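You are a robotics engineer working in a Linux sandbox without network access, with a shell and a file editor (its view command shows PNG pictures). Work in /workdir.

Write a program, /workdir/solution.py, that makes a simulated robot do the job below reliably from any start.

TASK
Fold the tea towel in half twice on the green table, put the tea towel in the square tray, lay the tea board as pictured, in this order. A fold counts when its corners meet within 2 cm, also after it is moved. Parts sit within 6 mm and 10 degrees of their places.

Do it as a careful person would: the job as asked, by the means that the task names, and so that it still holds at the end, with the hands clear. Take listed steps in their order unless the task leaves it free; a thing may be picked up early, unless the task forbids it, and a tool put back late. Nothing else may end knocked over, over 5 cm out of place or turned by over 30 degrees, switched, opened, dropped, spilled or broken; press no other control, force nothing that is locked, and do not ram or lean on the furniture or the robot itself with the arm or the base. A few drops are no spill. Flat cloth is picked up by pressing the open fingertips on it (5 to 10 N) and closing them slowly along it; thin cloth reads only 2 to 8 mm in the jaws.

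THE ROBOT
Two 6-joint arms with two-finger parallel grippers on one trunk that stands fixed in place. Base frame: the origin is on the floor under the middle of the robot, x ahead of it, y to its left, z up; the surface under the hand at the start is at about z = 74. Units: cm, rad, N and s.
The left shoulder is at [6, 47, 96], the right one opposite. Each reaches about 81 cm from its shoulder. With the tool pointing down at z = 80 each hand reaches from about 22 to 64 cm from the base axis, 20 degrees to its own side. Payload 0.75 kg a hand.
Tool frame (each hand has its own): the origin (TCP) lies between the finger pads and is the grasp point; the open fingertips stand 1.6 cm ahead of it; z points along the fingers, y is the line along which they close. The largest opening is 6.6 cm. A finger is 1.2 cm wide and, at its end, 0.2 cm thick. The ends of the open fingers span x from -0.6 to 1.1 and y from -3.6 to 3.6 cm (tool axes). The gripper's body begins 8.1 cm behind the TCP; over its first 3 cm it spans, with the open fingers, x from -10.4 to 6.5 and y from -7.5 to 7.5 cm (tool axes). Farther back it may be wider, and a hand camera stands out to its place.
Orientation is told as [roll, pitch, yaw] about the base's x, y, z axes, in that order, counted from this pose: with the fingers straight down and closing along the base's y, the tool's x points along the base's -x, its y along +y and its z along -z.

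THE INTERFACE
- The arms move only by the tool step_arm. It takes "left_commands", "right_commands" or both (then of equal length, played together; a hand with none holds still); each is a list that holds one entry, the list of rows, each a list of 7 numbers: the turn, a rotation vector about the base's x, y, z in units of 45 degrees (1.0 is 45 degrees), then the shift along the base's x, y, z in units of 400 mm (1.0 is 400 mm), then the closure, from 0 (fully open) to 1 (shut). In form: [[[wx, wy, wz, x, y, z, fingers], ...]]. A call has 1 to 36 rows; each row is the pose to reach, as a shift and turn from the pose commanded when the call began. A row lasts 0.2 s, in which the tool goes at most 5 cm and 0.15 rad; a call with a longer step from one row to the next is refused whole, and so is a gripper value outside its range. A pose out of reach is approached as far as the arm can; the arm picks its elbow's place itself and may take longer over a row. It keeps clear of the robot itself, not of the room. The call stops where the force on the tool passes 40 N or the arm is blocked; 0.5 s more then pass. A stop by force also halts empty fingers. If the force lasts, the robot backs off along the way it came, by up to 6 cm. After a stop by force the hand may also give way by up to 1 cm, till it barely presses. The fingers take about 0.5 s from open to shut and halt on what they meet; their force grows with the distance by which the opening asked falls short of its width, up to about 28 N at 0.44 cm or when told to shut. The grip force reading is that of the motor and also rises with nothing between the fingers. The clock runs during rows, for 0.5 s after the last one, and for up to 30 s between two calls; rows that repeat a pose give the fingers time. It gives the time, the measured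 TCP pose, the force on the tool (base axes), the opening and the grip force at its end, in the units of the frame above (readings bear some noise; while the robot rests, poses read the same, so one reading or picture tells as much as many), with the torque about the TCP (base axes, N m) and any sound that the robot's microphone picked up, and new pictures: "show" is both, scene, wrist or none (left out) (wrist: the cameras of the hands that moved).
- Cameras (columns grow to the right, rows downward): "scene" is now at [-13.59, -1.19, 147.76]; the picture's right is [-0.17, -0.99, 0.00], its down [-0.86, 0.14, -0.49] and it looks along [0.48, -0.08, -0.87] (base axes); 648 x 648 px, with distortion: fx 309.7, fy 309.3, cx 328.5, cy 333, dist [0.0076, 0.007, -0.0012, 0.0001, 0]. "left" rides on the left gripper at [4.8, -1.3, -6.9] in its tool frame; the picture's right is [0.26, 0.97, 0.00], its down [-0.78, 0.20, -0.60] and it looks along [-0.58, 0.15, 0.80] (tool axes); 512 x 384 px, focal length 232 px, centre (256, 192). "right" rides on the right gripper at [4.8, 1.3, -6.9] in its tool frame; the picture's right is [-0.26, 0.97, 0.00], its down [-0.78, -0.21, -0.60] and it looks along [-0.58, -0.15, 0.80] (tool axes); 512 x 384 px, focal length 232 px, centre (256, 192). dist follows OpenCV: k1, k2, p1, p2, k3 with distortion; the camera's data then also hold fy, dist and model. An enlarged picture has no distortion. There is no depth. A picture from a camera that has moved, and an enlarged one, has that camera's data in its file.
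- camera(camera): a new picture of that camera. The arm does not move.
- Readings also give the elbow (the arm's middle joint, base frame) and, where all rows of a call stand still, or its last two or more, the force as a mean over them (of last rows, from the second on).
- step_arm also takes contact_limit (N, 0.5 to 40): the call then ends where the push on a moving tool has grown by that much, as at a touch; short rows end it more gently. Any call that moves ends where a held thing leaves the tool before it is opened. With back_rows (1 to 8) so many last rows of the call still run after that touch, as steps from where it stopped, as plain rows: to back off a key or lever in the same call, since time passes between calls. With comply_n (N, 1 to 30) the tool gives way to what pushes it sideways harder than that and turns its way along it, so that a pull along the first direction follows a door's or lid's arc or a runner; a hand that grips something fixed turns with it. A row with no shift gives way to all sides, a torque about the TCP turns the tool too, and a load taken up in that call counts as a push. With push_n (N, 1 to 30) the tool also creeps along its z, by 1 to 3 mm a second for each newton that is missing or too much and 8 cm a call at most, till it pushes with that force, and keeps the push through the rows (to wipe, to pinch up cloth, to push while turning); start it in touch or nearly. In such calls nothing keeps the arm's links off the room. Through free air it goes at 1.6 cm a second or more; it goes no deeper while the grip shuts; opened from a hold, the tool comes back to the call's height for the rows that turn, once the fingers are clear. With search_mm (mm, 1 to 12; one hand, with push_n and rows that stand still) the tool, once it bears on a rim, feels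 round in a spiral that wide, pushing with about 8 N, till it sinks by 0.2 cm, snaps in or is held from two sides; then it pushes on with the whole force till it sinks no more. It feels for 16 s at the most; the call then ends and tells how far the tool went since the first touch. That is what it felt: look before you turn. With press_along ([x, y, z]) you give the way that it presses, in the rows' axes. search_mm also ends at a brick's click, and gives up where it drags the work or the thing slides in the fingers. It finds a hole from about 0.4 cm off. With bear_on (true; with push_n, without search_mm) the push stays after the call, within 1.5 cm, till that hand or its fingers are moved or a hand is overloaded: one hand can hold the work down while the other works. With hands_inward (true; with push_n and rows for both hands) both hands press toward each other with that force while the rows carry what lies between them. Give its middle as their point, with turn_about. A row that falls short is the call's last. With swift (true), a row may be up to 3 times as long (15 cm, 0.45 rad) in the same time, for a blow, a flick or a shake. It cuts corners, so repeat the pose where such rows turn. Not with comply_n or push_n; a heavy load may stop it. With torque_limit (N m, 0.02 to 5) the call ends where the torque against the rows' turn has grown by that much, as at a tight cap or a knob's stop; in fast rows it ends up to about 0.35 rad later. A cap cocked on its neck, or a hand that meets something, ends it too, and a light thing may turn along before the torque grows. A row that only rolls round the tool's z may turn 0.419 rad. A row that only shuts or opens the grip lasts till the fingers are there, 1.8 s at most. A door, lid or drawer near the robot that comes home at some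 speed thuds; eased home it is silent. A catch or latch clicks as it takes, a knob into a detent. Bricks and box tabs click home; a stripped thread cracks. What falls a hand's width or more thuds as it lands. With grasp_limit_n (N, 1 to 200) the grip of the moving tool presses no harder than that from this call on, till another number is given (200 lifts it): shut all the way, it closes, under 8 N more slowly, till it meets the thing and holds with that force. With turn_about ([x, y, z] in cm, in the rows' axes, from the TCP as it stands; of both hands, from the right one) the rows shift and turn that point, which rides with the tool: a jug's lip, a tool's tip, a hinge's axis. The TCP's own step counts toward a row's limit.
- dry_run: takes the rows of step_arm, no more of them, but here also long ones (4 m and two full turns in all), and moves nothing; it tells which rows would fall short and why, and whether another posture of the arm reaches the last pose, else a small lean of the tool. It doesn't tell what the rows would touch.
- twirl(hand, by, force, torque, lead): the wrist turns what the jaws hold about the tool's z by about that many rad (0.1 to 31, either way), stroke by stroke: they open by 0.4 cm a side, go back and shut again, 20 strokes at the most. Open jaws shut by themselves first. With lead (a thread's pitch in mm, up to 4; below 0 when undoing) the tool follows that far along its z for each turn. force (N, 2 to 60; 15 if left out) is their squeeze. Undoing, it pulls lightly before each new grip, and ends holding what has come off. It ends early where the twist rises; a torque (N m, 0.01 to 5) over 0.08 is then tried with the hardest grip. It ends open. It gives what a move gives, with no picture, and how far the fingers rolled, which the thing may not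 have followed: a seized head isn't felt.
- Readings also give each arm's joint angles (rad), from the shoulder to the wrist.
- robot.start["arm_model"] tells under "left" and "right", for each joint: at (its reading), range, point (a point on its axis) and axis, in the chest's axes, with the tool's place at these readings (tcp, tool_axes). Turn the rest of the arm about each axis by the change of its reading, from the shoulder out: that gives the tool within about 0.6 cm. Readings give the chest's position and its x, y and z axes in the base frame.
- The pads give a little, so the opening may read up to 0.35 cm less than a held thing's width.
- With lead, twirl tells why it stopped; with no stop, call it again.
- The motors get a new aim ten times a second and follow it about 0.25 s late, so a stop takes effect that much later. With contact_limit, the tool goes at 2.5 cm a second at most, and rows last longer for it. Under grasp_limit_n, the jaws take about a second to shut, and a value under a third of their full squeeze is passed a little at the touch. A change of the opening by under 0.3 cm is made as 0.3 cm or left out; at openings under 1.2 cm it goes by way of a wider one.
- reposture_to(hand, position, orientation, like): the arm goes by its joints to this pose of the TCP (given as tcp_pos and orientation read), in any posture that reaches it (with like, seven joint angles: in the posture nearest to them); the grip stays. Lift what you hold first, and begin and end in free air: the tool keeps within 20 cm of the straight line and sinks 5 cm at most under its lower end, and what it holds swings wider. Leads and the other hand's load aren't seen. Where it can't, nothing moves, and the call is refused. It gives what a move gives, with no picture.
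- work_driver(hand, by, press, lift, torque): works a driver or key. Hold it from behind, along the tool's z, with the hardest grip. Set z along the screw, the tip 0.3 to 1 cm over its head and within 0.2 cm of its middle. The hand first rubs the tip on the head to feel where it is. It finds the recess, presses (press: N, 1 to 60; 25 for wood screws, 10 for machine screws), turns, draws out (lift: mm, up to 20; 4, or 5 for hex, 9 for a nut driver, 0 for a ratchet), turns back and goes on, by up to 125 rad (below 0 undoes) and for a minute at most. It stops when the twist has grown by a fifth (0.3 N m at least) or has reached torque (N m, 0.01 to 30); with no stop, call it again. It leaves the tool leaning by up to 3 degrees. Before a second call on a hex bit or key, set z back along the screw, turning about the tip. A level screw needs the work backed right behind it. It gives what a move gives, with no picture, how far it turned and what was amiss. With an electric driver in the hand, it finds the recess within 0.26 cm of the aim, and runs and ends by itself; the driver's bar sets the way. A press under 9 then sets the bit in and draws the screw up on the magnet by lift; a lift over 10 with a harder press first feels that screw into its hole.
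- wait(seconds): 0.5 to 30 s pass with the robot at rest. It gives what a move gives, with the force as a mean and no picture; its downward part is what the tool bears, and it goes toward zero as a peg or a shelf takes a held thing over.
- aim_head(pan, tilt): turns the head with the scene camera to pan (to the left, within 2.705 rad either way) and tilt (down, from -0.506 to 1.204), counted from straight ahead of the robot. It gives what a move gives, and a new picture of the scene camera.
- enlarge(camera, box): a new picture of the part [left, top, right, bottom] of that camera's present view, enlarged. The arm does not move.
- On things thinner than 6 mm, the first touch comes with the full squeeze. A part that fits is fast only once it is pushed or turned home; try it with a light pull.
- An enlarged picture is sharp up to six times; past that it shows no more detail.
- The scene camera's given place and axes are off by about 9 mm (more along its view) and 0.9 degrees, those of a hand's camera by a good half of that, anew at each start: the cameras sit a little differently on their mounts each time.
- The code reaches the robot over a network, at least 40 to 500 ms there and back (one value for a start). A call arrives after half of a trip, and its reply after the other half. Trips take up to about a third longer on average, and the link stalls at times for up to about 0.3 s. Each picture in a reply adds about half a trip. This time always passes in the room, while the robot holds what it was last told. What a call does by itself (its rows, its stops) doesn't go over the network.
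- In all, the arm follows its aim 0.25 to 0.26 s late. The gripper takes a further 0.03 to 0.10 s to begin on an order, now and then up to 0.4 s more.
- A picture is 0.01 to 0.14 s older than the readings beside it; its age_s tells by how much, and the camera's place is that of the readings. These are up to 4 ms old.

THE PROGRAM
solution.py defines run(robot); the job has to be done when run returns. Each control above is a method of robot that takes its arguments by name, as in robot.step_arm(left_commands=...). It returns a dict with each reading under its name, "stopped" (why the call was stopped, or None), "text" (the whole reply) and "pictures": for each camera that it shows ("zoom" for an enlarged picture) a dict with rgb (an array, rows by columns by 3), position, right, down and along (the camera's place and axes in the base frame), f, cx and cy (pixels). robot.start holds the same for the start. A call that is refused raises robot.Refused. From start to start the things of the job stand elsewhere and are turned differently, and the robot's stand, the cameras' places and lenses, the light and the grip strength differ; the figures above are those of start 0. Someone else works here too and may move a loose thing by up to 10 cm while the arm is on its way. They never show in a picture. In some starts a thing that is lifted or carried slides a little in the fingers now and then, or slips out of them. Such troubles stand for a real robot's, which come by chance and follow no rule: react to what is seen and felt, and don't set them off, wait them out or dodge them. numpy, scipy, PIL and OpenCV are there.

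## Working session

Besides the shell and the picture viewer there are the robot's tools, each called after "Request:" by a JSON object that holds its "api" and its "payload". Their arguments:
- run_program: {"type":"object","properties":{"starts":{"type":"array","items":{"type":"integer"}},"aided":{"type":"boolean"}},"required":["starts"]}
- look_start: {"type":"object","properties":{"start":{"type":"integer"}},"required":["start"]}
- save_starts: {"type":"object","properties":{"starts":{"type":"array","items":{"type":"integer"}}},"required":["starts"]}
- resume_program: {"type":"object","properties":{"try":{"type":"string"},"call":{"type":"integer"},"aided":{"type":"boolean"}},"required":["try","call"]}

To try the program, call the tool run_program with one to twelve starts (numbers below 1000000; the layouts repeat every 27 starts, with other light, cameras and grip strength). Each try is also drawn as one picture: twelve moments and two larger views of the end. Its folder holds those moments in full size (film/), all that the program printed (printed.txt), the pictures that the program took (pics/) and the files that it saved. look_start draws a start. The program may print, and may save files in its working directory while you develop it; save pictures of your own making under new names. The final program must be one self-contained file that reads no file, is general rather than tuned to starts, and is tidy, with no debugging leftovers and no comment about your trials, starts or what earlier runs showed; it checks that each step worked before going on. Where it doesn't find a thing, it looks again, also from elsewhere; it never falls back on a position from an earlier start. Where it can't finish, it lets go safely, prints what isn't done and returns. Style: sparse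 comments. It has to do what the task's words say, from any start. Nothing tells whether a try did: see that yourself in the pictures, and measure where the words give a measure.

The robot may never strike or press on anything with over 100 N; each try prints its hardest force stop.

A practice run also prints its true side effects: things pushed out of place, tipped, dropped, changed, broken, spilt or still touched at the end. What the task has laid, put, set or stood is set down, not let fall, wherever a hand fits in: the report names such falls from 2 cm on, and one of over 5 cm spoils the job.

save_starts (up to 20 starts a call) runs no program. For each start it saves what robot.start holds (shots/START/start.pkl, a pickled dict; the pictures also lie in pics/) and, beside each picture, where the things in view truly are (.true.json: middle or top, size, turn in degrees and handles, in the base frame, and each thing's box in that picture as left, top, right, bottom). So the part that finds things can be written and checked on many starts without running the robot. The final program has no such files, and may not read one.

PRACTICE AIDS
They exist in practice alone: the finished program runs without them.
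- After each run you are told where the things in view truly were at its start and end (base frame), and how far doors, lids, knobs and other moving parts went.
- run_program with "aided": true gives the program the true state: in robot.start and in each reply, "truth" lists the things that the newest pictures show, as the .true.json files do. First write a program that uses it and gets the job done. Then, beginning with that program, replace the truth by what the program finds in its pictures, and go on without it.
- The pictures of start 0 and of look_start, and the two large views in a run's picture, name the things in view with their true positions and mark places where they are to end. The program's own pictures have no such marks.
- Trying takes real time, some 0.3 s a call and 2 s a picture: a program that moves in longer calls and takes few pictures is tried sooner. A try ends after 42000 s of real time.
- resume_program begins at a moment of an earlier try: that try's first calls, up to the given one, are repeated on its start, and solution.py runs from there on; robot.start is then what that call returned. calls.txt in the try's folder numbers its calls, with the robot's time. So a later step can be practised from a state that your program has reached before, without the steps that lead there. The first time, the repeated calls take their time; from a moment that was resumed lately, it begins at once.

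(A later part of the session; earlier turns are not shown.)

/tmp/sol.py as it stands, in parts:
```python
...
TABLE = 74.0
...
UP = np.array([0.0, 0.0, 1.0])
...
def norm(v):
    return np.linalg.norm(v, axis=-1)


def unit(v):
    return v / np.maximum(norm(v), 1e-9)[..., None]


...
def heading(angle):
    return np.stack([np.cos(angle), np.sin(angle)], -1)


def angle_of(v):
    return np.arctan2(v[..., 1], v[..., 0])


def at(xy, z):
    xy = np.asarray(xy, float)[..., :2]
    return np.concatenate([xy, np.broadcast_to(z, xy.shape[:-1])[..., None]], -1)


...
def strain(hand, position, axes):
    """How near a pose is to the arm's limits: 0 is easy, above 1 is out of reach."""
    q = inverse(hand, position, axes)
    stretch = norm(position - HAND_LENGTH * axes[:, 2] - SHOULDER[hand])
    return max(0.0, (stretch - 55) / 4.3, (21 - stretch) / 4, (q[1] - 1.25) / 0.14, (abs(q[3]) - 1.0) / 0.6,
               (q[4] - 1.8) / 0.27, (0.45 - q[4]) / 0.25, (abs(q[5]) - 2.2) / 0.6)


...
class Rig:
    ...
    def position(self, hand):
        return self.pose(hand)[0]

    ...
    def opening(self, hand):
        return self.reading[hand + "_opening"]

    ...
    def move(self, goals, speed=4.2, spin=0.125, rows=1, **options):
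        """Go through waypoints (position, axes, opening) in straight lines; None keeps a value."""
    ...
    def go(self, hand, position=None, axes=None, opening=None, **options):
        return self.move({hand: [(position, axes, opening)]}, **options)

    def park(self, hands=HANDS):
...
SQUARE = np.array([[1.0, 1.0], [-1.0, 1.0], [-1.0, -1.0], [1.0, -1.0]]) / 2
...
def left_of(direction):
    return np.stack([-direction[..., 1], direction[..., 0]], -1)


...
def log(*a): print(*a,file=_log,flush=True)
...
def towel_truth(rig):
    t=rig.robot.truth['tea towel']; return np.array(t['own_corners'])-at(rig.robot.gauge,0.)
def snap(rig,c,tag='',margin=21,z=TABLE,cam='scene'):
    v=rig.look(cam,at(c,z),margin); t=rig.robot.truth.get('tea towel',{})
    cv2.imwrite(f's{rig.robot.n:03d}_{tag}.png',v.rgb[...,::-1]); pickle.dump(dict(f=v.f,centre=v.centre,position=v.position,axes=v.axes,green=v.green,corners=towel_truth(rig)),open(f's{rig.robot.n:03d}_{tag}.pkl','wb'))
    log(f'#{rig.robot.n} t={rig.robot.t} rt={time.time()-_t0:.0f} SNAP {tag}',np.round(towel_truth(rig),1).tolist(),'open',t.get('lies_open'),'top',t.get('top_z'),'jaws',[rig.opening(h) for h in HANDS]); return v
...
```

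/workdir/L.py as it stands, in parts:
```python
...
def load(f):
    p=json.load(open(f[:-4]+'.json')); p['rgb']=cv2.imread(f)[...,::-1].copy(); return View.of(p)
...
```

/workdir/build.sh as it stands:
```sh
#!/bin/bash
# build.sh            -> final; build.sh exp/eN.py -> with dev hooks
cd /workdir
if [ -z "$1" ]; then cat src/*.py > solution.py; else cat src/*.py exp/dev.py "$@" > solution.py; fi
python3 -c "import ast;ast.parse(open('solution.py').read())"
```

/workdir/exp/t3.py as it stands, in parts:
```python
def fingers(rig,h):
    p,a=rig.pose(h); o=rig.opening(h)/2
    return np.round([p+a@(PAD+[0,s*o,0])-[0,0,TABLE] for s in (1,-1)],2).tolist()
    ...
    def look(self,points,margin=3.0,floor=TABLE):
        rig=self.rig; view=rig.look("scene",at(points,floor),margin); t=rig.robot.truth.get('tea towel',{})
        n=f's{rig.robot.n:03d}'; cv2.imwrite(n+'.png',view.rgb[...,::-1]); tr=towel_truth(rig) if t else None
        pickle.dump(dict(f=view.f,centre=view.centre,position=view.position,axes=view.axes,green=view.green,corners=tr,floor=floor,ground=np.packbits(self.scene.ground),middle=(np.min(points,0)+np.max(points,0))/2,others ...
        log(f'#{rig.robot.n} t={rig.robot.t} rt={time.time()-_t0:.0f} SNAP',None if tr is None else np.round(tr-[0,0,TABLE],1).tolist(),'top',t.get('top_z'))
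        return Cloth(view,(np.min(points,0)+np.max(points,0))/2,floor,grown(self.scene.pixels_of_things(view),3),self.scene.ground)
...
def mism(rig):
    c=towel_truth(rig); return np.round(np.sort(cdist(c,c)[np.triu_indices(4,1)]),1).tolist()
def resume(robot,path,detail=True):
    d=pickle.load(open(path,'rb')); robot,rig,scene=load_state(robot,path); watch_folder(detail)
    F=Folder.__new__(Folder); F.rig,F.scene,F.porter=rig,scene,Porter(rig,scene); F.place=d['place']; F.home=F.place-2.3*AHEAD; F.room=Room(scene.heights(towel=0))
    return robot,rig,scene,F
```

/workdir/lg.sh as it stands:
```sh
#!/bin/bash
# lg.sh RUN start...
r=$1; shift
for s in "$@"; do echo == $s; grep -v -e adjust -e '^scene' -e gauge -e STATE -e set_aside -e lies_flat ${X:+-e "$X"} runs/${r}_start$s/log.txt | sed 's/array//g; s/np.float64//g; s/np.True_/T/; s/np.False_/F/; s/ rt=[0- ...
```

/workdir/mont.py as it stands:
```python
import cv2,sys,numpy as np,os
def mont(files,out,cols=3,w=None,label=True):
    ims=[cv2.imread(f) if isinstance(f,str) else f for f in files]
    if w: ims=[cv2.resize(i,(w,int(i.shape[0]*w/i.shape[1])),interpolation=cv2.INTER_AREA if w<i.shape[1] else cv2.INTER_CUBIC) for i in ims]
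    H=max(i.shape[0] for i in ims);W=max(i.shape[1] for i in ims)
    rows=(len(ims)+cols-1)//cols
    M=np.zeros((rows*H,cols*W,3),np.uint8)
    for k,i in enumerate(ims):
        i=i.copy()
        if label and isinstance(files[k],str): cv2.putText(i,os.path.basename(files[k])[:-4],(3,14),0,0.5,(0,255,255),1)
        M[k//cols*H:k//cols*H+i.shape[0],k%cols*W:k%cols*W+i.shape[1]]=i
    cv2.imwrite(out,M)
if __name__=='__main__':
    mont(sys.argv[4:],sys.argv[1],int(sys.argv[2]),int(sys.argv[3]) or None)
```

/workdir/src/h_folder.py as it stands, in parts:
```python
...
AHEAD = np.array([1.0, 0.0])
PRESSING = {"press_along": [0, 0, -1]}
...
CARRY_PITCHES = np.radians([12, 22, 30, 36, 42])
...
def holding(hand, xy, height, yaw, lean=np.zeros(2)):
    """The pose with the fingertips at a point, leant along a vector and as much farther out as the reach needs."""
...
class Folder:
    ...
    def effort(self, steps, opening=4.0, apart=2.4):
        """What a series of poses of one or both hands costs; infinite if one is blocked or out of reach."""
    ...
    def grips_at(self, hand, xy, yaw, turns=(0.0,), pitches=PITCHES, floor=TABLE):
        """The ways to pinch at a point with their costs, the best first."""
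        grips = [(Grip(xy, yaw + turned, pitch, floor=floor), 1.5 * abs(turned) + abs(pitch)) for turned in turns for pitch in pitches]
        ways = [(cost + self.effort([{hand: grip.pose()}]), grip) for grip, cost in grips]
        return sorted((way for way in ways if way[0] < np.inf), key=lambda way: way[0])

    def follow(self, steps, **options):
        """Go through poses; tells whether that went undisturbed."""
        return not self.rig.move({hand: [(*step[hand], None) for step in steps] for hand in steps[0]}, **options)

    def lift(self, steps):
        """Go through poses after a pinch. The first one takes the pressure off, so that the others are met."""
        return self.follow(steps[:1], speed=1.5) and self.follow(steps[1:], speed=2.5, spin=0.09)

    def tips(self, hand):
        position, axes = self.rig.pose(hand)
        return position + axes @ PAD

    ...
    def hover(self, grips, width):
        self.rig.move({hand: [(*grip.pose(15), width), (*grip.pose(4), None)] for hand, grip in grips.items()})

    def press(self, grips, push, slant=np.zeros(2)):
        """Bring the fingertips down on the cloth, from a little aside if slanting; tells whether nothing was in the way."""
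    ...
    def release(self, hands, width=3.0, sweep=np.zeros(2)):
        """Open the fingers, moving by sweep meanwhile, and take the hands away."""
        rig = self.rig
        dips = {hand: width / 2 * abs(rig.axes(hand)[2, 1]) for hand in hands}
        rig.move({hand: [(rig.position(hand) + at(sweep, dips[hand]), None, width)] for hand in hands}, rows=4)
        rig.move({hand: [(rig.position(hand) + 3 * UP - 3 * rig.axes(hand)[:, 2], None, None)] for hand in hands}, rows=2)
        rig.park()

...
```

```bash
cd /workdir && cat r.sh; ls runs | tail -8; ./r.sh 4 400 0
```

```text
#!/bin/bash
# show the newest run: log + montage of snaps
d=$(ls -d runs/[0-9]* | sort | tail -1); n=$(basename $d); date +%H:%M; ./lg.sh ${n%_start*} ${n#*_start}; python3 mont.py pics/a.png ${1:-3} ${2:-450} $(ls $d/s[0-9]*.png | tail -n +${3:-2})
049_start14
050_start14
051_start14
052_start14
053_start14
054_start14
055_start14
056_start14
09:12
== 14
#167 t=309.9 SNAP [[26.4, 6.2, 0.1], [55.0, 6.0, 0.1], [55.0, 6.4, 0.2], [26.5, 6.3, 0.2]] top 75.0
#172 t=326.1 pinch True [('right', ([40.96, -4.39]), 90, 32, 'tip-aim', ([0.39, 0.07, 0.45]), 0.34)]
 landed [-0.06 0.02 0.48]
#179 t=336.4 SNAP land [[28.5, 4.4, 74.1], [53.2, 4.4, 74.1], [53.1, 4.7, 74.2], [28.6, 4.5, 74.2]] open 0.42 top 79.2 jaws [4.88, 0.34]
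#180 t=338.8 pinch True [('left', ([40.94, 4.21]), -90, 41, 'tip-aim', ([ 0.02, -0.17, 0.44]), 0.5)]
#181 t=338.8 SNAP shut [[31.0, 5.9, 74.1], [52.2, 4.8, 74.1], [52.2, 5.1, 74.2], [31.2, 6.0, 74.2]] open 0.39 top 79.3 jaws [0.5, 0.34]
 tips [27.81 5.37 14.41]
#184 t=343.7 SNAP w [[27.4, 5.8, 76.7], [29.1, 5.3, 76.8], [29.5, 5.7, 76.8], [27.3, 6.6, 78.3]] open 0.08 top 91.1 jaws [0.5, 0.34]
 tips [42.77 4.87 1.53]
#186 t=347.5 SNAP w [[31.4, 6.7, 74.2], [32.2, 5.8, 74.2], [33.0, 6.7, 74.1], [32.8, 7.4, 74.2]] open 0.24 top 77.9 jaws [0.49, 0.32]
#167-189 t=354.6 fold_again -> True
#190 t=354.6 SNAP [[31.3, 6.6, 0.3], [32.1, 5.8, 0.2], [32.9, 6.6, 0.1], [32.9, 7.4, 0.2]] top 76.6
 flaws (([ 1.04, 1.24, -0.15, 1.89]), (1.5231114273324315), (1.9041349991596748)) corners [[31.7, 7.4], [30.2, -7.7], [45.6, -8.3], [47.7, 5.6]]
step 1.6000000000000014
 landed [-0.33 0.43 0.33]
#195 t=362.2 SNAP land [[31.3, 6.6, 74.2], [32.1, 5.7, 74.1], [33.0, 6.6, 74.1], [33.0, 7.6, 74.5]] open 0.27 top 76.6 jaws [3.74, 6.61]
#199 t=368.8 SNAP fixed [[30.9, 6.5, 74.1], [31.6, 5.7, 74.1], [32.5, 6.6, 74.1], [32.4, 7.5, 74.2]] open 0.27 top 76.5 jaws [6.61, 6.61]
#200 t=368.8 SNAP [[30.9, 6.5, 0.1], [31.6, 5.7, 0.1], [32.5, 6.6, 0.1], [32.4, 7.5, 0.2]] top 76.5
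 landed [0.1 0.23 0.78]
#206 t=377.9 SNAP land [[30.9, 6.5, 74.1], [31.6, 5.7, 74.1], [32.5, 6.6, 74.1], [32.4, 7.5, 74.2]] open 0.27 top 76.5 jaws [5.09, 6.61]
#207 t=380.9 pinch True [('left', ([43.69, -1.03]), -94, 22, 'tip-aim', ([ 0.42, -0.3 , 0.46]), 0.29)]
#208 t=380.9 SNAP shut [[31.2, 6.3, 74.5], [31.6, 5.7, 74.3], [32.5, 6.6, 74.1], [33.7, 7.1, 74.3]] open 0.26 top 76.4 jaws [0.29, 6.61]
 tips [57.36 37.56 0.92]
#212 t=390.8 SNAP d [[48.2, 25.8, 75.1], [48.8, 25.9, 74.9], [48.3, 26.3, 74.6], [47.8, 28.2, 75.1]] open 0.26 top 76.8 jaws [0.29, 6.61]
#201-215 t=396.0 to_tray -> True
#216 t=396.0 SNAP tray [[48.4, 25.7, 75.0], [49.0, 25.8, 74.9], [48.5, 26.2, 74.6], [47.9, 28.1, 75.1]] open 0.27 top 76.6 jaws [6.61, 6.61]
step 2.2322327152374584
 landed [-0.47 0.14 0.38]
#221 t=402.7 SNAP land [[48.5, 25.7, 74.7], [49.1, 25.7, 74.6], [48.5, 26.1, 74.6], [47.9, 28.1, 75.0]] open 0.27 top 76.6 jaws [4.41, 6.61]
#225 t=408.6 SNAP fixed [[48.6, 25.3, 74.8], [49.1, 25.1, 74.8], [48.5, 25.4, 74.6], [47.7, 27.2, 75.3]] open 0.26 top 76.6 jaws [6.55, 6.61]
```

View /workdir/pics/a.png

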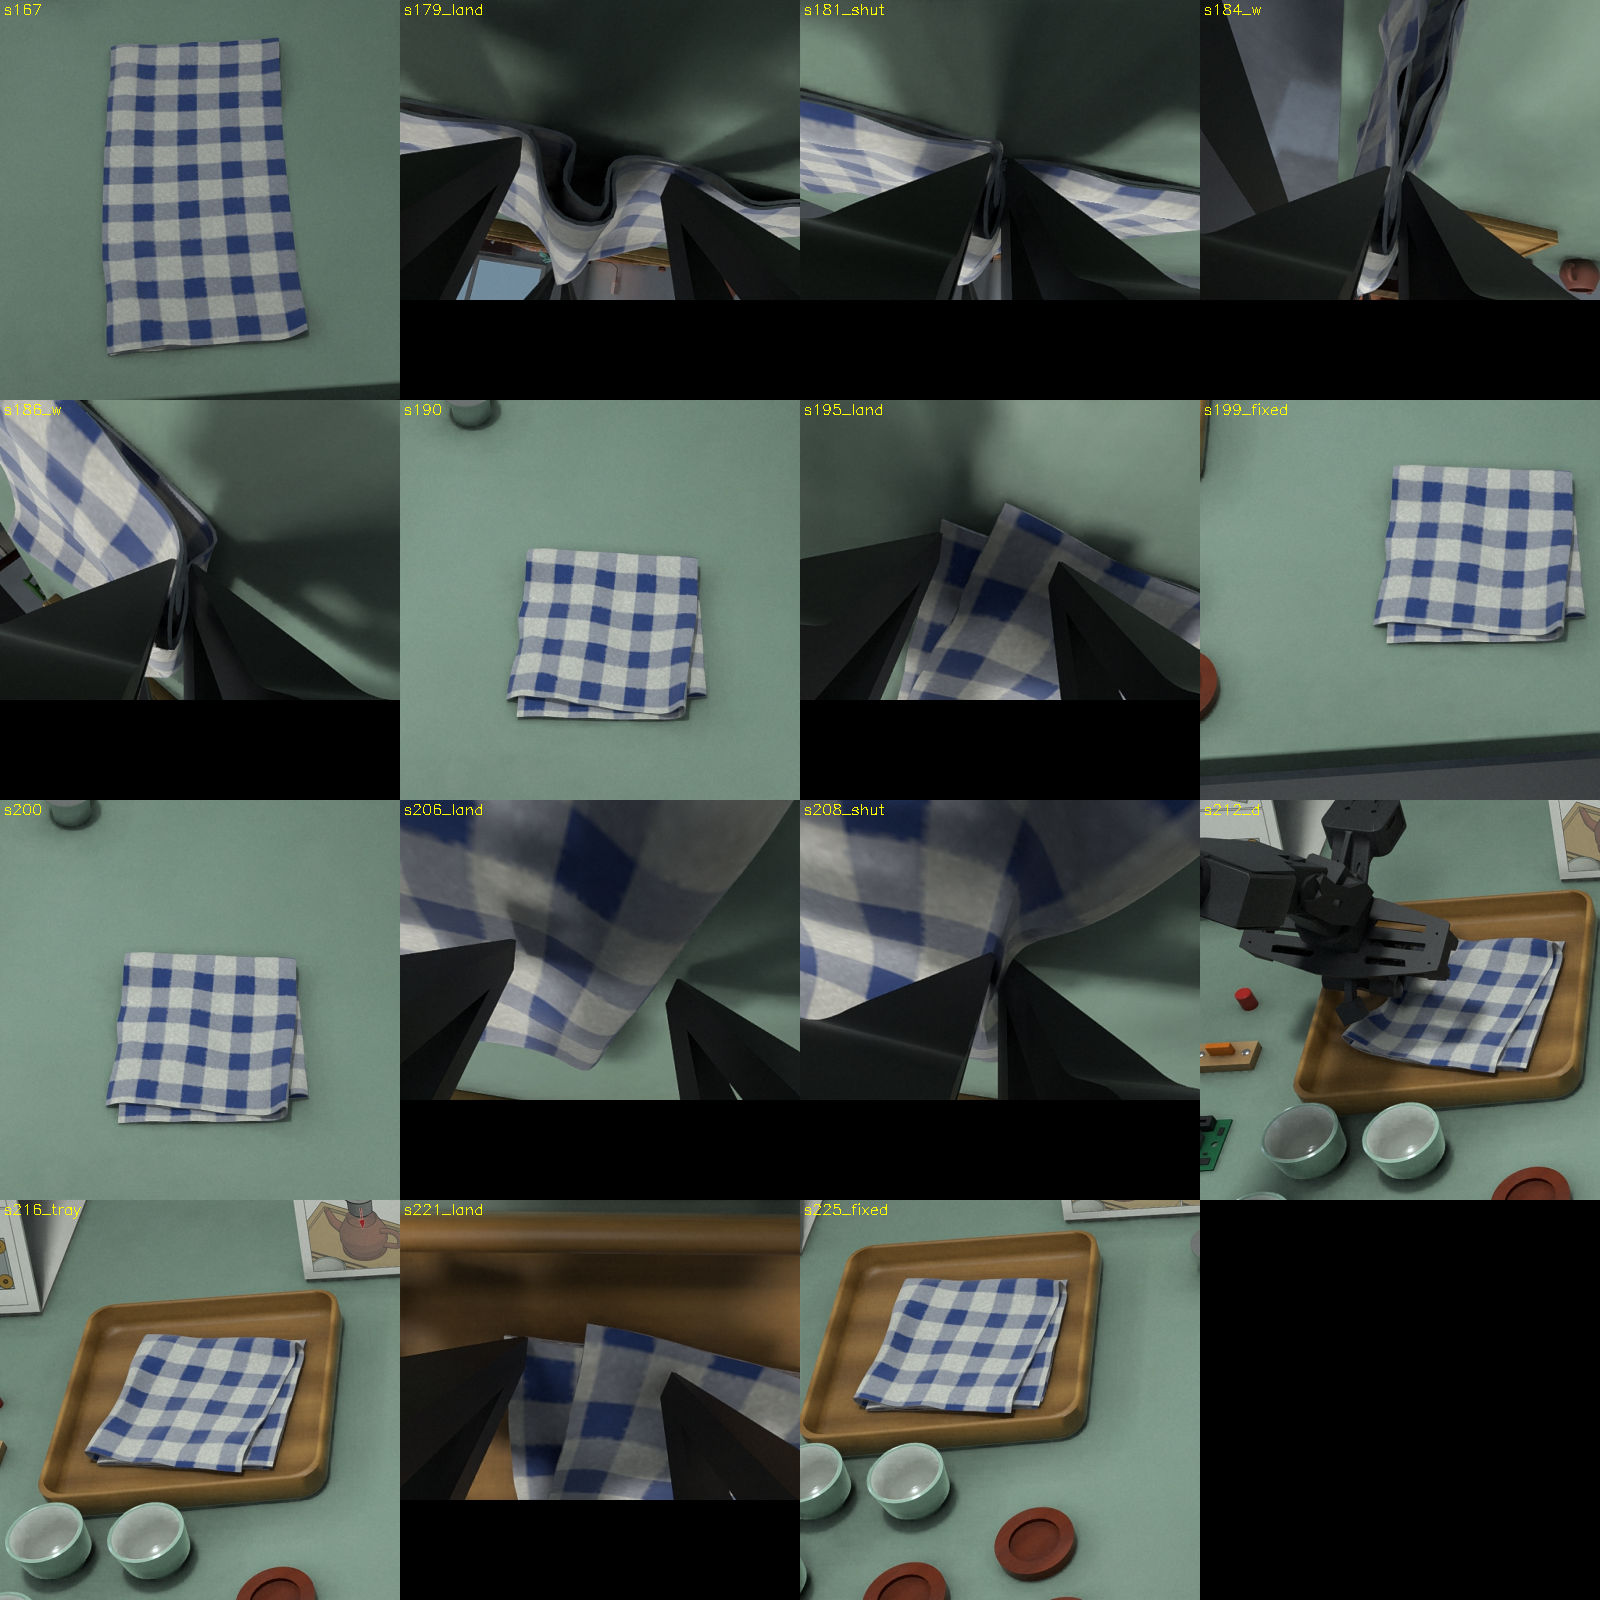

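```bash
cd /workdir; python3 -c "
import pickle
for r in ('054','055','056'):
    print(r,pickle.load(open(f'runs/{r}_start14/h2.pkl','rb'))['n'])"; sed -n 195,205p runs/056_start14/calls.txt | cut -c1-150; head -3 runs/056_start14/calls.txt | cut -c1-150
cat > exp/e20.py <<'E'
SRC='/workdir/runs/056_start14/h2.pkl'
def inch(F,xy,out,width,d,floor,push=4.0,cycles=1):
    rig=F.rig
    ways=[w for f in (-1,1) for w in F.grips_at('left',xy,angle_of(f*left_of(out)),floor=floor)]
    g={'left':min(ways,key=lambda w:w[0])[1]}
    F.hover(g,width); F.press(g,push); log('  landed',F.tips('left')-at(xy,floor),g['left'].pitch); snap(rig,F.tips('left')[:2],'land',5,floor,'left')
    for c in range(cycles):
        for w in (width-d,width):
            p=rig.position('left'); rig.move({'left':[(p+at(out*d/2,0.),None,w)]},rows=4,push_n=push,**PRESSING)
            log('  moved',rig.position('left')-p,rig.opening('left')); snap(rig,F.tips('left')[:2],'i',5,floor,'left')
    rig.go('left',rig.position('left')+3*UP,rows=2); rig.park()
def run(robot):
    robot,rig,scene,F=resume(robot,SRC,False)
    try:
        cl=F.look(F.place+SQUARE*24); print(mism(rig))
        c=towel_truth(rig)[:,:2]
        inch(F,c[3]+[3.8,-2.2],-AHEAD,3.8,1.2,TABLE); cl=F.look(F.place+SQUARE*24); print('inch',mism(rig))
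        c=towel_truth(rig)[:,:2]
        inch(F,c[3]+[4.3,-2.2],AHEAD,5.2,1.2,TABLE); cl=F.look(F.place+SQUARE*24); print('inch back wide',mism(rig))
    except Exception: log(traceback.format_exc()); print('crash')
E
./build.sh exp/t3.py exp/e20.py
```

```text
054 192
055 192
056 201
195 362.3 s enlarge
196 364.0 s step_arm
197 365.0 s step_arm
198 368.8 s step_arm
199 368.9 s enlarge
200 369.1 s enlarge
201 370.5 s wait
202 374.3 s step_arm
203 375.3 s step_arm
204 376.3 s step_arm
205 377.9 s step_arm
1 3.0 s step_arm
2 4.2 s aim_head
3 4.3 s enlarge
```

Request:
{"api": "resume_program", "payload": {"try": "056_start14", "call": 201, "aided": true}}

```text
start 14: the program ran to its end; ended at 402 s after 25 calls; force stops 0; side effects: none; picture: runs/057_start14/film.png
truly, at the start (base frame, cm): tea towel middle [50.2, -4.2, 75.9], its own corners [[45.4, 4.7, 74.1], [46.4, -7.1, 74.1], [57.8, -11.8, 74.1], [59.2, 6.2, 74.1]], 34% lying open; green table top [58.8, 25.0, 74.0], turned 90.0 degrees; basket top [56.6, 32.5, 74.5], turned -88.0 degrees; bamboo tea board middle [43.8, -33.5, 75.1], turned -90.0 degrees; cup stand middle [32.3, 32.2, 74.6], turned -50.0 degrees; celadon cup middle [33.9, 41.7, 76.0], turned 36.0 degrees; cup stand middle [35.4, 7.7, 74.6], turned -57.0 degrees; celadon cup middle [41.1, 33.1, 76.0], turned -87.0 degrees; cup stand middle [28.7, 20.9, 74.6], turned -93.0 degrees; celadon cup middle [50.2, 12.7, 76.0], turned 129.0 degrees; small clay pot middle [72.6, -35.0, 76.8], turned 148.0 degrees; steel infuser middle [64.6, 11.3, 75.8], turned 162.0 degrees; clay lid middle [51.5, -14.4, 75.5], turned 83.0 degrees; square tray middle [56.6, 32.5, 75.5], turned -88.0 degrees; thumb nut middle [35.8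, 48.0, 74.5], turned -90.0 degrees; circuit board middle [43.8, 50.5, 75.0], turned -90.0 degrees
truly, at the end (base frame, cm): tea towel middle [38.9, -0.7, 74.5], its own corners [[31.8, 6.3, 74.2], [32.5, 5.4, 74.1], [33.3, 6.2, 74.1], [33.3, 7.2, 74.1]], 28% lying open; green table top [58.8, 25.0, 74.0], turned 90.0 degrees; basket top [56.6, 32.5, 74.5], turned -88.0 degrees; bamboo tea board middle [43.8, -33.5, 75.1], turned -90.0 degrees; cup stand middle [32.3, 32.2, 74.6], turned -50.0 degrees; celadon cup middle [33.9, 41.7, 76.0], turned 36.0 degrees; cup stand middle [36.4, 23.7, 74.6], turned -47.0 degrees; celadon cup middle [41.1, 33.1, 76.0], turned -87.0 degrees; cup stand middle [28.7, 20.9, 74.6], turned -93.0 degrees; celadon cup middle [41.6, 40.5, 76.0], turned 129.0 degrees; small clay pot middle [72.6, -35.0, 76.8], turned 148.0 degrees; steel infuser middle [64.6, 11.3, 75.8], turned 162.0 degrees; clay lid middle [63.5, -40.7, 75.5], turned 54.0 degrees; thumb nut middle [30.8, 48.0, 74.5], turned -90.0 degrees; thumb nut middle [35.8, 48.0, 74.5], turned -90.0 degrees; thumb nut middle [30.8, 53.0, 74.5], turned -90.0 degrees
[0.9, 1.1, 1.3, 1.6, 1.8, 2.0]
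inch [1.0, 1.1, 1.2, 1.6, 1.8, 2.0]
inch back wide [1.0, 1.1, 1.1, 1.5, 1.8, 2.0]
```

```bash
cd /workdir && ./r.sh 4 400 1
```

```text
09:26
== 14
#202 t=370.5 SNAP [[30.9, 6.5, 0.1], [31.6, 5.7, 0.1], [32.5, 6.6, 0.1], [32.4, 7.5, 0.2]] top 76.5
 landed [-0.14 0.18 0.38] 0.0
#207 t=378.2 SNAP land [[31.0, 6.3, 74.4], [31.7, 5.4, 74.2], [32.6, 6.3, 74.1], [32.5, 7.4, 74.4]] open 0.27 top 76.6 jaws [3.76, 6.61]
 moved [-0.25 -0.01 0.01] 2.54
#209 t=379.8 SNAP i [[31.6, 6.3, 74.3], [32.3, 5.4, 74.2], [33.1, 6.3, 74.0], [33.0, 7.3, 74.3]] open 0.26 top 76.1 jaws [2.54, 6.61]
 moved [-0.05 -0.07 0.01] 3.71
#211 t=381.4 SNAP i [[30.7, 6.1, 74.4], [31.4, 5.3, 74.2], [32.4, 6.2, 74.0], [32.4, 7.2, 74.4]] open 0.26 top 76.3 jaws [3.71, 6.61]
#214 t=386.4 SNAP [[30.0, 6.2, 0.2], [30.8, 5.4, 0.1], [31.6, 6.3, 0.1], [31.4, 7.3, 0.1]] top 76.2
 landed [-0.14 0.15 0.39] 0.0
#219 t=394.0 SNAP land [[30.1, 6.1, 74.3], [30.9, 5.3, 74.1], [31.8, 6.2, 74.0], [31.6, 7.2, 74.6]] open 0.27 top 76.3 jaws [5.17, 6.61]
 moved [ 0.42 -0.09 0.02] 3.94
#221 t=395.6 SNAP i [[31.3, 6.1, 74.3], [31.9, 5.3, 74.1], [32.8, 6.1, 74.1], [32.7, 7.2, 74.7]] open 0.26 top 76.3 jaws [3.94, 6.61]
 moved [ 0.64 0.01 -0.02] 5.24
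#223 t=397.1 SNAP i [[31.0, 6.1, 74.3], [31.7, 5.3, 74.2], [32.6, 6.1, 74.1], [32.6, 7.2, 74.6]] open 0.28 top 76.3 jaws [5.24, 6.61]
#226 t=402.1 SNAP [[31.1, 6.3, 0.2], [31.8, 5.4, 0.1], [32.6, 6.2, 0.1], [32.6, 7.2, 0.1]] top 76.2
```

View /workdir/pics/a.png

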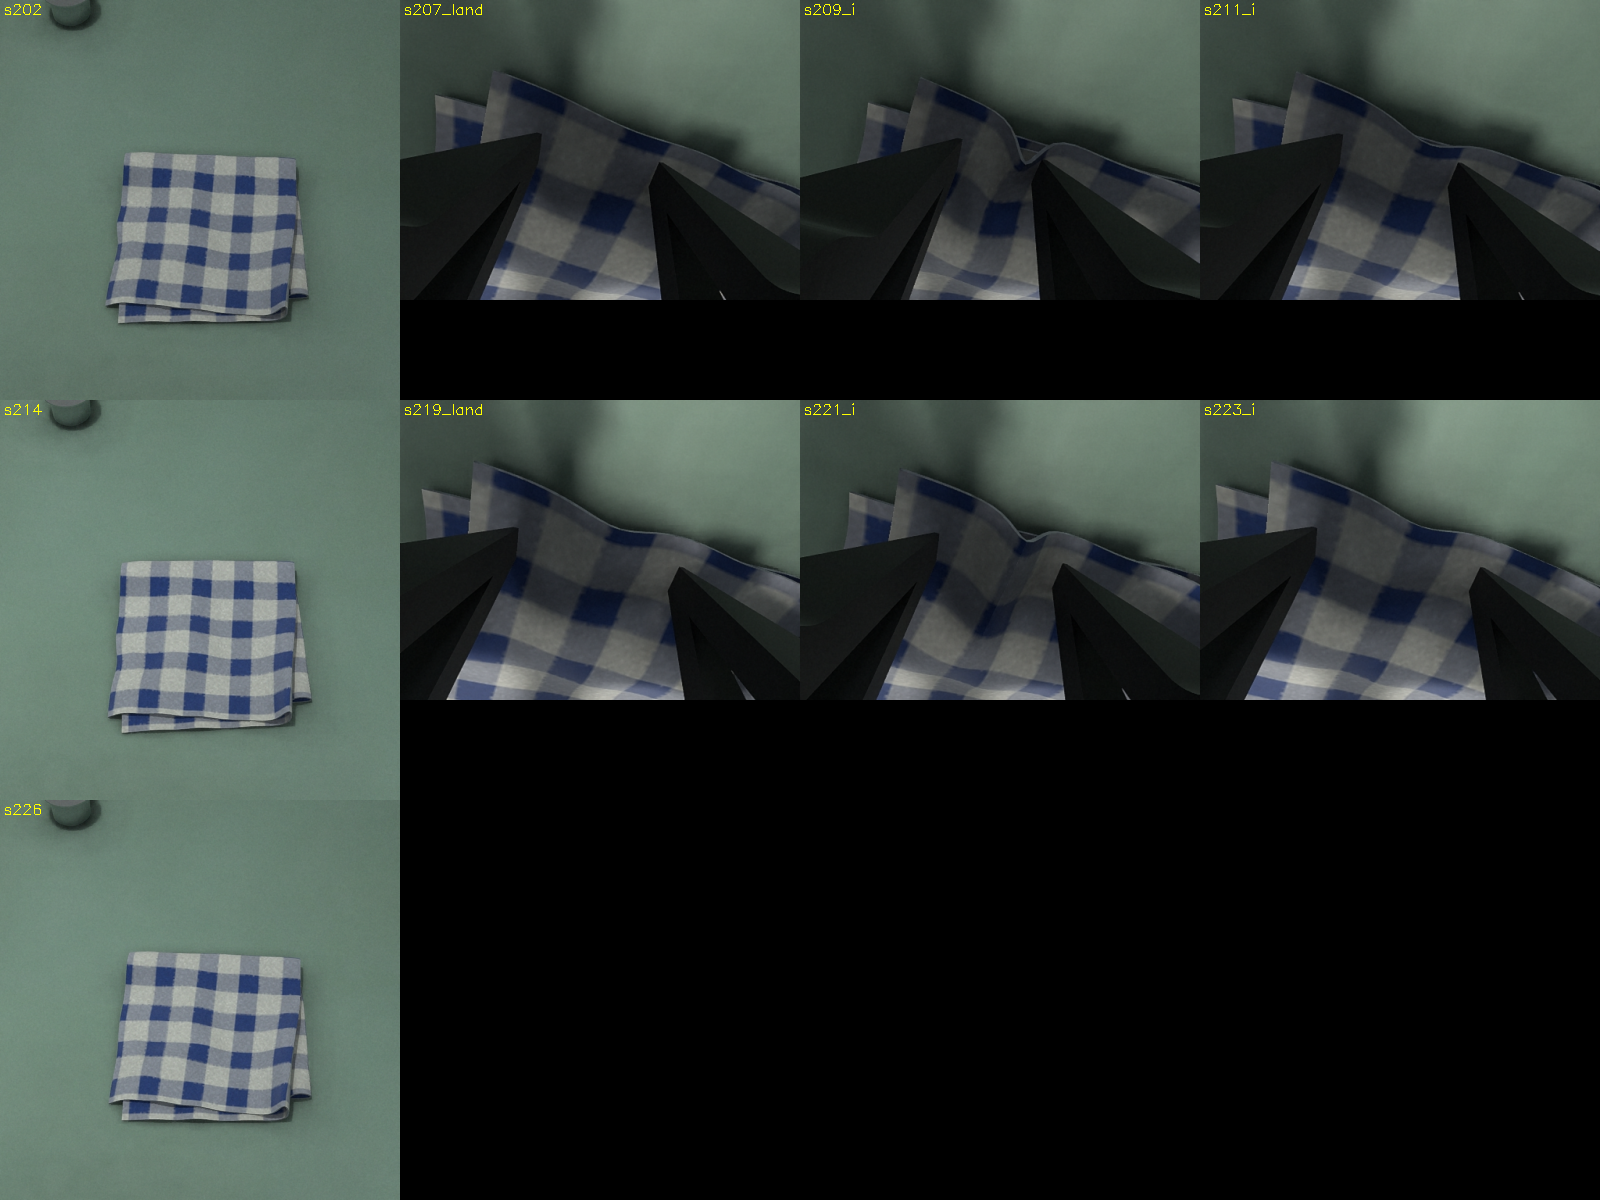

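```bash
cd /workdir
cat > exp/e21.py <<'E'
SRC='/workdir/runs/056_start14/h2.pkl'
def drawing2(F,grip,outward,onward,swing,trail,reach_end,fwd,along0):
    first, last = grip.xy - trail * outward, F.scene.tray[:2] + (reach_end - trail) * onward
    t, reach = np.linspace(0, 1, 18)[:, None], swing * norm(last - first)
    axle = ((1 - t) ** 2 * ((1 + 2 * t) * first + 3 * t * reach * outward)
            + t ** 2 * ((3 - 2 * t) * last - 1.2 * (1 - t) * norm(last - first) * onward))
    facing = np.vstack([outward, unit(np.gradient(axle, axis=0))[1:-1], onward])
    way = axle + trail * facing
    to_go = np.cumsum(norm(np.diff(way, axis=0, append=way[-1:]))[::-1])[::-1]
    k=reach_end/5
    heights = np.interp(to_go, [0, 2.5, 10, 22*k, 29*k], [1.3, 2.5, 5.8, 6.0, 2.5])
    tilts = np.interp(to_go, [0, 4, 24, to_go[0]], [0.1, fwd, fwd, 0.0])
    turns = np.unwrap(angle_of(facing) - angle_of(outward))
    return [{"left": holding("left", xy, height, grip.yaw + turned, grip.pitch * heading(grip.yaw + turned) + tilt * heading(angle_of(along0)+turned))}
            for xy, turned, height, tilt in zip(way, turns, heights, tilts)], heading(angle_of(along0)+turns[-1])
def rel(rig):
    c=towel_truth(rig); return np.round(c-c[0],1).tolist()
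def run(robot):
    robot,rig,scene,F=resume(robot,SRC,False)
    try:
        cl=F.look(F.place+SQUARE*24); print(mism(rig))
        nl,nr,fr,fl=cl.corners; out=left_of(unit(nr-nl)); mid=(nl+nr+fr+fl)/4; mid=mid+(((nl+nr)/2-mid)@out+7.2)*out
        xy=mid+AHEAD_*out+ASIDE*left_of(out)
        grip=F.grips_at('left',xy,angle_of(-left_of(out))+TURN,pitches=CARRY_PITCHES)[0][1]; grip.tilt=-0.05
        steps,sw=drawing2(F,grip,unit(xy-mid),heading(ONWARD),SWING,TRAIL_,norm(xy-mid)-0.6,FWD,heading(angle_of(out)+TURN))
        log('effort',F.effort(steps,1.0),[round(strain('left',*s['left']),2) for s in steps])
        F.hover({'left':grip},WIDTH); F.press({'left':grip},6.0); snap(rig,F.tips('left')[:2],'land',5,TABLE,'left'); log(F.tips('left')-at(xy,TABLE),rel(rig))
        rig.move({'left': [(None, None, 0.0)]}, rows=6, push_n=6.0, grasp_limit_n=200, **PRESSING)
        snap(rig,F.tips('left')[:2],'shut',5,TABLE,'left'); snap(rig,F.place,'shut2',12); log(rel(rig))
        F.lift(steps[:10]); snap(rig,F.tips('left')[:2],'d',15); log(rel(rig))
        F.follow(steps[10:],speed=2.5,spin=0.09); snap(rig,F.tips('left')[:2],'d',15); log(rel(rig))
        F.release(['left'],2.8,1.4*sw); snap(rig,scene.tray[:2],'tray',14); print('tray',mism(rig),rel(rig))
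    except Exception: log(traceback.format_exc()); print('crash')
E
echo "AHEAD_,ASIDE,TURN,WIDTH,ONWARD,SWING,TRAIL_,FWD=5.8,4.6,0,5.0,0.9,0.5,10.5,0.4" > exp/p.py; ./build.sh exp/t3.py exp/e21.py exp/p.py
```

```text
(no output)
```

Request:
{"api": "resume_program", "payload": {"try": "056_start14", "call": 201, "aided": true}}

```text
start 14: the program ran to its end; ended at 401 s after 18 calls; force stops 0; side effects: none; picture: runs/058_start14/film.png
truly, at the start (base frame, cm): tea towel middle [50.2, -4.2, 75.9], its own corners [[45.4, 4.7, 74.1], [46.4, -7.1, 74.1], [57.8, -11.8, 74.1], [59.2, 6.2, 74.1]], 34% lying open; green table top [58.8, 25.0, 74.0], turned 90.0 degrees; basket top [56.6, 32.5, 74.5], turned -88.0 degrees; bamboo tea board middle [43.8, -33.5, 75.1], turned -90.0 degrees; cup stand middle [32.3, 32.2, 74.6], turned -50.0 degrees; celadon cup middle [33.9, 41.7, 76.0], turned 36.0 degrees; cup stand middle [35.4, 7.7, 74.6], turned -57.0 degrees; celadon cup middle [41.1, 33.1, 76.0], turned -87.0 degrees; cup stand middle [28.7, 20.9, 74.6], turned -93.0 degrees; celadon cup middle [50.2, 12.7, 76.0], turned 129.0 degrees; small clay pot middle [72.6, -35.0, 76.8], turned 148.0 degrees; steel infuser middle [64.6, 11.3, 75.8], turned 162.0 degrees; clay lid middle [51.5, -14.4, 75.5], turned 83.0 degrees; square tray middle [56.6, 32.5, 75.5], turned -88.0 degrees; thumb nut middle [35.8, 48.0, 74.5], turned -90.0 degrees; circuit board middle [43.8, 50.5, 75.0], turned -90.0 degrees
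truly, at the end (base frame, cm): tea towel middle [58.7, 32.3, 75.0], its own corners [[49.9, 37.2, 75.0], [50.5, 35.8, 74.8], [50.5, 35.9, 74.6], [51.3, 38.6, 74.6]], 28% lying open; green table top [58.8, 25.0, 74.0], turned 90.0 degrees; basket top [56.6, 32.5, 74.5], turned -88.0 degrees; bamboo tea board middle [43.8, -33.5, 75.1], turned -90.0 degrees; cup stand middle [32.3, 32.2, 74.6], turned -50.0 degrees; celadon cup middle [33.9, 41.7, 76.0], turned 36.0 degrees; cup stand middle [36.4, 23.7, 74.6], turned -47.0 degrees; celadon cup middle [41.1, 33.1, 76.0], turned -87.0 degrees; cup stand middle [28.7, 20.9, 74.6], turned -93.0 degrees; celadon cup middle [41.6, 40.5, 76.0], turned 129.0 degrees; small clay pot middle [72.6, -35.0, 76.8], turned 148.0 degrees; steel infuser middle [64.6, 11.3, 75.8], turned 162.0 degrees; clay lid middle [63.5, -40.7, 75.5], turned 54.0 degrees; thumb nut middle [30.8, 48.0, 74.5], turned -90.0 degrees; thumb nut middle [35.8, 48.0, 74.5], turned -90.0 degrees; thumb nut middle [30.8, 53.0, 74.5], turned -90.0 degrees
[0.9, 1.1, 1.3, 1.6, 1.8, 2.0]
tray [0.2, 1.5, 1.5, 2.0, 2.8, 2.9] [[0.0, 0.0, 0.0], [0.6, -1.4, -0.2], [0.6, -1.3, -0.4], [1.4, 1.4, -0.4]]
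```

```bash
cd /workdir && ./r.sh 3 450 2
```

```text
09:34
== 14
#202 t=370.5 SNAP [[30.9, 6.5, 0.1], [31.6, 5.7, 0.1], [32.5, 6.6, 0.1], [32.4, 7.5, 0.2]] top 76.5
effort 0.13300014501043375 [0.0, 0.0, 0.0, 0.0, 0.0, 0.0, 0.0, 0.0, 0.0, 0.0, 0.0, 0.0, 0.0, 0.0, (0.17), (0.3), 0.0, 0.0]
#207 t=378.4 SNAP land [[31.0, 6.6, 74.1], [31.7, 5.7, 74.1], [32.6, 6.6, 74.1], [32.6, 7.5, 74.2]] open 0.27 top 76.3 jaws [5.13, 6.61]
[-0.12 0.14 0.31] [[0.0, 0.0, 0.0], [0.7, -0.9, 0.0], [1.6, 0.0, 0.0], [1.6, 0.9, 0.1]]
#209 t=385.9 SNAP shut [[33.4, 7.7, 74.3], [33.9, 6.6, 74.2], [34.8, 7.3, 74.1], [35.7, 8.3, 74.1]] open 0.25 top 77.4 jaws [0.77, 6.61]
#210 t=385.9 SNAP shut2 [[33.4, 7.7, 74.3], [33.9, 6.6, 74.2], [34.8, 7.3, 74.1], [35.7, 8.3, 74.1]] open 0.25 top 77.4 jaws [0.77, 6.61]
[[0.0, 0.0, 0.0], [0.5, -1.1, -0.1], [1.4, -0.4, -0.2], [2.3, 0.6, -0.2]]
#213 t=391.4 SNAP d [[41.5, 19.4, 74.6], [42.6, 18.7, 74.3], [42.4, 19.6, 74.2], [42.0, 20.9, 75.8]] open 0.19 top 82.5 jaws [0.4, 6.61]
[[0.0, 0.0, 0.0], [1.1, -0.7, -0.3], [0.9, 0.2, -0.4], [0.5, 1.5, 1.2]]
#215 t=394.6 SNAP d [[49.1, 37.0, 75.0], [49.7, 35.6, 74.8], [49.7, 35.7, 74.6], [50.5, 38.4, 74.6]] open 0.25 top 78.5 jaws [0.4, 6.61]
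[[0.0, 0.0, 0.0], [0.6, -1.4, -0.2], [0.6, -1.3, -0.4], [1.4, 1.4, -0.4]]
#219 t=400.9 SNAP tray [[49.2, 37.2, 75.0], [49.8, 35.8, 74.8], [49.8, 35.9, 74.6], [50.6, 38.6, 74.6]] open 0.28 top 76.8 jaws [6.59, 6.61]
```

View /workdir/pics/a.png

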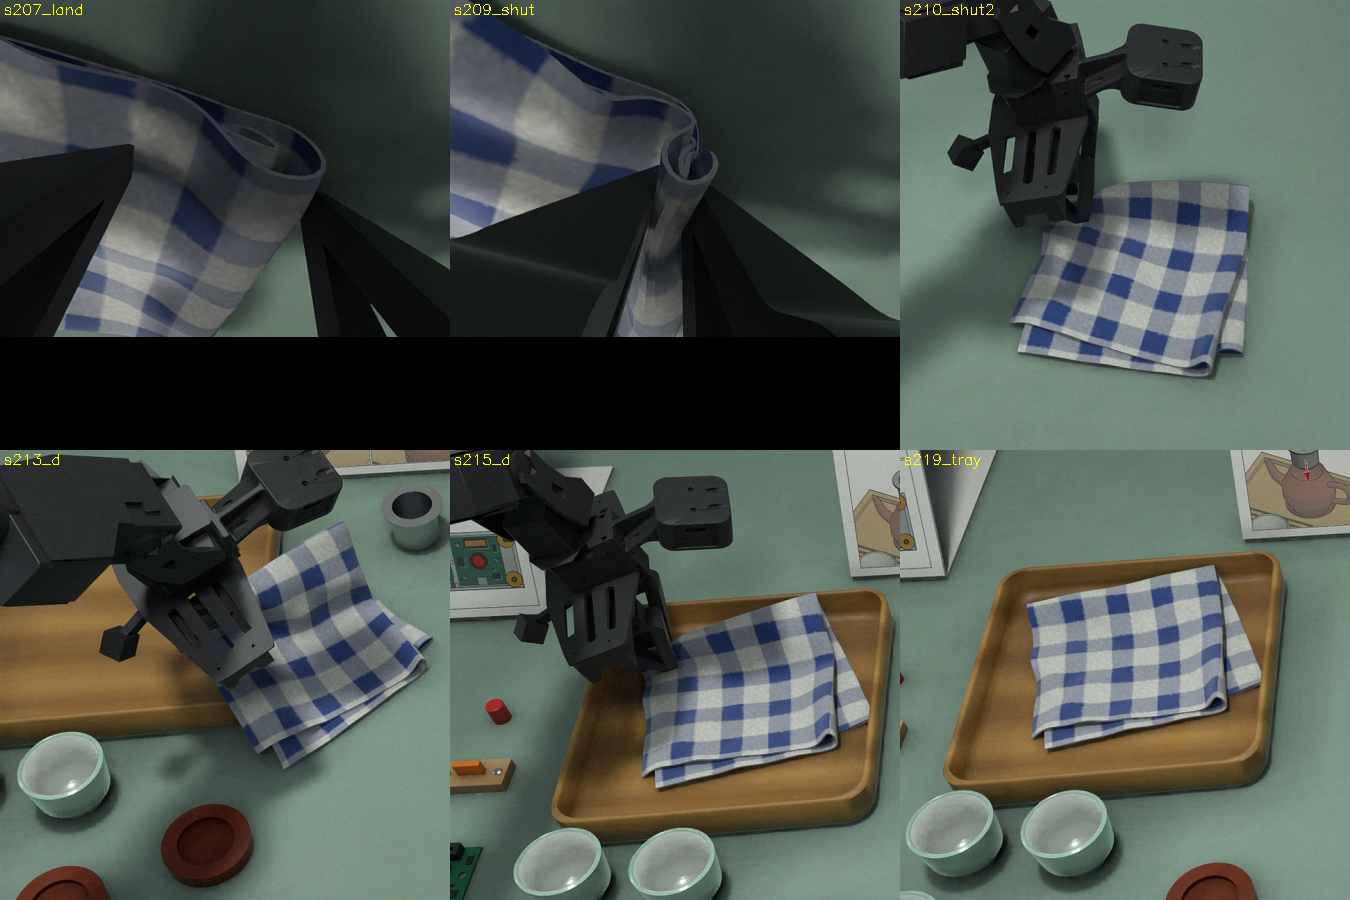

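```bash
cd /workdir
cat > exp/e22.py <<'E'
SRC='/workdir/runs/056_start14/h2.pkl'
def rel(rig):
    c=towel_truth(rig); return np.round(c-c[0],1).tolist()
def square(F,edge,out,width,d,drop,floor,push=5.0):
    rig=F.rig; xy=edge-out*width/2
    ways=[w for f in (-1,1) for w in F.grips_at('left',xy,angle_of(f*left_of(out)),floor=floor)]
    g=min(ways,key=lambda w:w[0])[1]; g.tilt=-np.sign(left_of(heading(g.yaw))@out)*drop/width; g={'left':g}
    F.hover(g,width); F.press(g,push); log('  landed',F.tips('left')-at(xy,floor),g['left'].pitch,fingers(rig,'left')); snap(rig,F.tips('left')[:2],'land',4,floor,'left')
    for k in (0.5,1):
        rig.move({'left':[(None,None,width-k*d)]},rows=3,push_n=push,**PRESSING)
        snap(rig,F.tips('left')[:2],'i',4,floor,'left'); log(rel(rig),fingers(rig,'left'))
    rig.go('left',rig.position('left')+3*UP,rows=2); rig.park()
def run(robot):
    robot,rig,scene,F=resume(robot,SRC,False)
    try:
        cl=F.look(F.place+SQUARE*24); print(mism(rig))
        c=towel_truth(rig)[:,:2]
        square(F,c[0]+[-0.4,-2.2],-AHEAD,3.8,1.9,0.3,TABLE); cl=F.look(F.place+SQUARE*24); print('stop',mism(rig),rel(rig))
        c=towel_truth(rig)[:,:2]
        if c[3,0]-c[0,0]>0.9:
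            square(F,c[0]+[0.6,-2.2],-AHEAD,3.0,1.0,0.15,TABLE); cl=F.look(F.place+SQUARE*24); print('pin',mism(rig),rel(rig))
    except Exception: log(traceback.format_exc()); print('crash')
E
./build.sh exp/t3.py exp/e22.py
```

```text
(no output)
```

Request:
{"api": "resume_program", "payload": {"try": "056_start14", "call": 201, "aided": true}}

```text
start 14: the program ran to its end; ended at 403 s after 25 calls; force stops 0; side effects: none; picture: runs/059_start14/film.png
truly, at the start (base frame, cm): tea towel middle [50.2, -4.2, 75.9], its own corners [[45.4, 4.7, 74.1], [46.4, -7.1, 74.1], [57.8, -11.8, 74.1], [59.2, 6.2, 74.1]], 34% lying open; green table top [58.8, 25.0, 74.0], turned 90.0 degrees; basket top [56.6, 32.5, 74.5], turned -88.0 degrees; bamboo tea board middle [43.8, -33.5, 75.1], turned -90.0 degrees; cup stand middle [32.3, 32.2, 74.6], turned -50.0 degrees; celadon cup middle [33.9, 41.7, 76.0], turned 36.0 degrees; cup stand middle [35.4, 7.7, 74.6], turned -57.0 degrees; celadon cup middle [41.1, 33.1, 76.0], turned -87.0 degrees; cup stand middle [28.7, 20.9, 74.6], turned -93.0 degrees; celadon cup middle [50.2, 12.7, 76.0], turned 129.0 degrees; small clay pot middle [72.6, -35.0, 76.8], turned 148.0 degrees; steel infuser middle [64.6, 11.3, 75.8], turned 162.0 degrees; clay lid middle [51.5, -14.4, 75.5], turned 83.0 degrees; square tray middle [56.6, 32.5, 75.5], turned -88.0 degrees; thumb nut middle [35.8, 48.0, 74.5], turned -90.0 degrees; circuit board middle [43.8, 50.5, 75.0], turned -90.0 degrees
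truly, at the end (base frame, cm): tea towel middle [38.7, -0.7, 74.5], its own corners [[31.3, 6.0, 74.1], [31.9, 5.1, 74.1], [32.9, 6.0, 74.1], [32.1, 6.7, 74.2]], 27% lying open; green table top [58.8, 25.0, 74.0], turned 90.0 degrees; basket top [56.6, 32.5, 74.5], turned -88.0 degrees; bamboo tea board middle [43.8, -33.5, 75.1], turned -90.0 degrees; cup stand middle [32.3, 32.2, 74.6], turned -50.0 degrees; celadon cup middle [33.9, 41.7, 76.0], turned 36.0 degrees; cup stand middle [36.4, 23.7, 74.6], turned -47.0 degrees; celadon cup middle [41.1, 33.1, 76.0], turned -87.0 degrees; cup stand middle [28.7, 20.9, 74.6], turned -93.0 degrees; celadon cup middle [41.6, 40.5, 76.0], turned 129.0 degrees; small clay pot middle [72.6, -35.0, 76.8], turned 148.0 degrees; steel infuser middle [64.6, 11.3, 75.8], turned 162.0 degrees; clay lid middle [63.5, -40.7, 75.5], turned 54.0 degrees; thumb nut middle [30.8, 48.0, 74.5], turned -90.0 degrees; thumb nut middle [35.8, 48.0, 74.5], turned -90.0 degrees; thumb nut middle [30.8, 53.0, 74.5], turned -90.0 degrees
[0.9, 1.1, 1.3, 1.6, 1.8, 2.0]
stop [0.9, 1.1, 1.3, 1.3, 1.5, 1.7] [[0.0, 0.0, 0.0], [0.6, -0.9, 0.0], [1.5, 0.0, 0.0], [1.0, 0.8, 0.0]]
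pin [1.1, 1.1, 1.1, 1.3, 1.6, 1.6] [[0.0, 0.0, 0.0], [0.6, -0.9, 0.0], [1.6, 0.0, 0.0], [0.8, 0.7, 0.1]]
```

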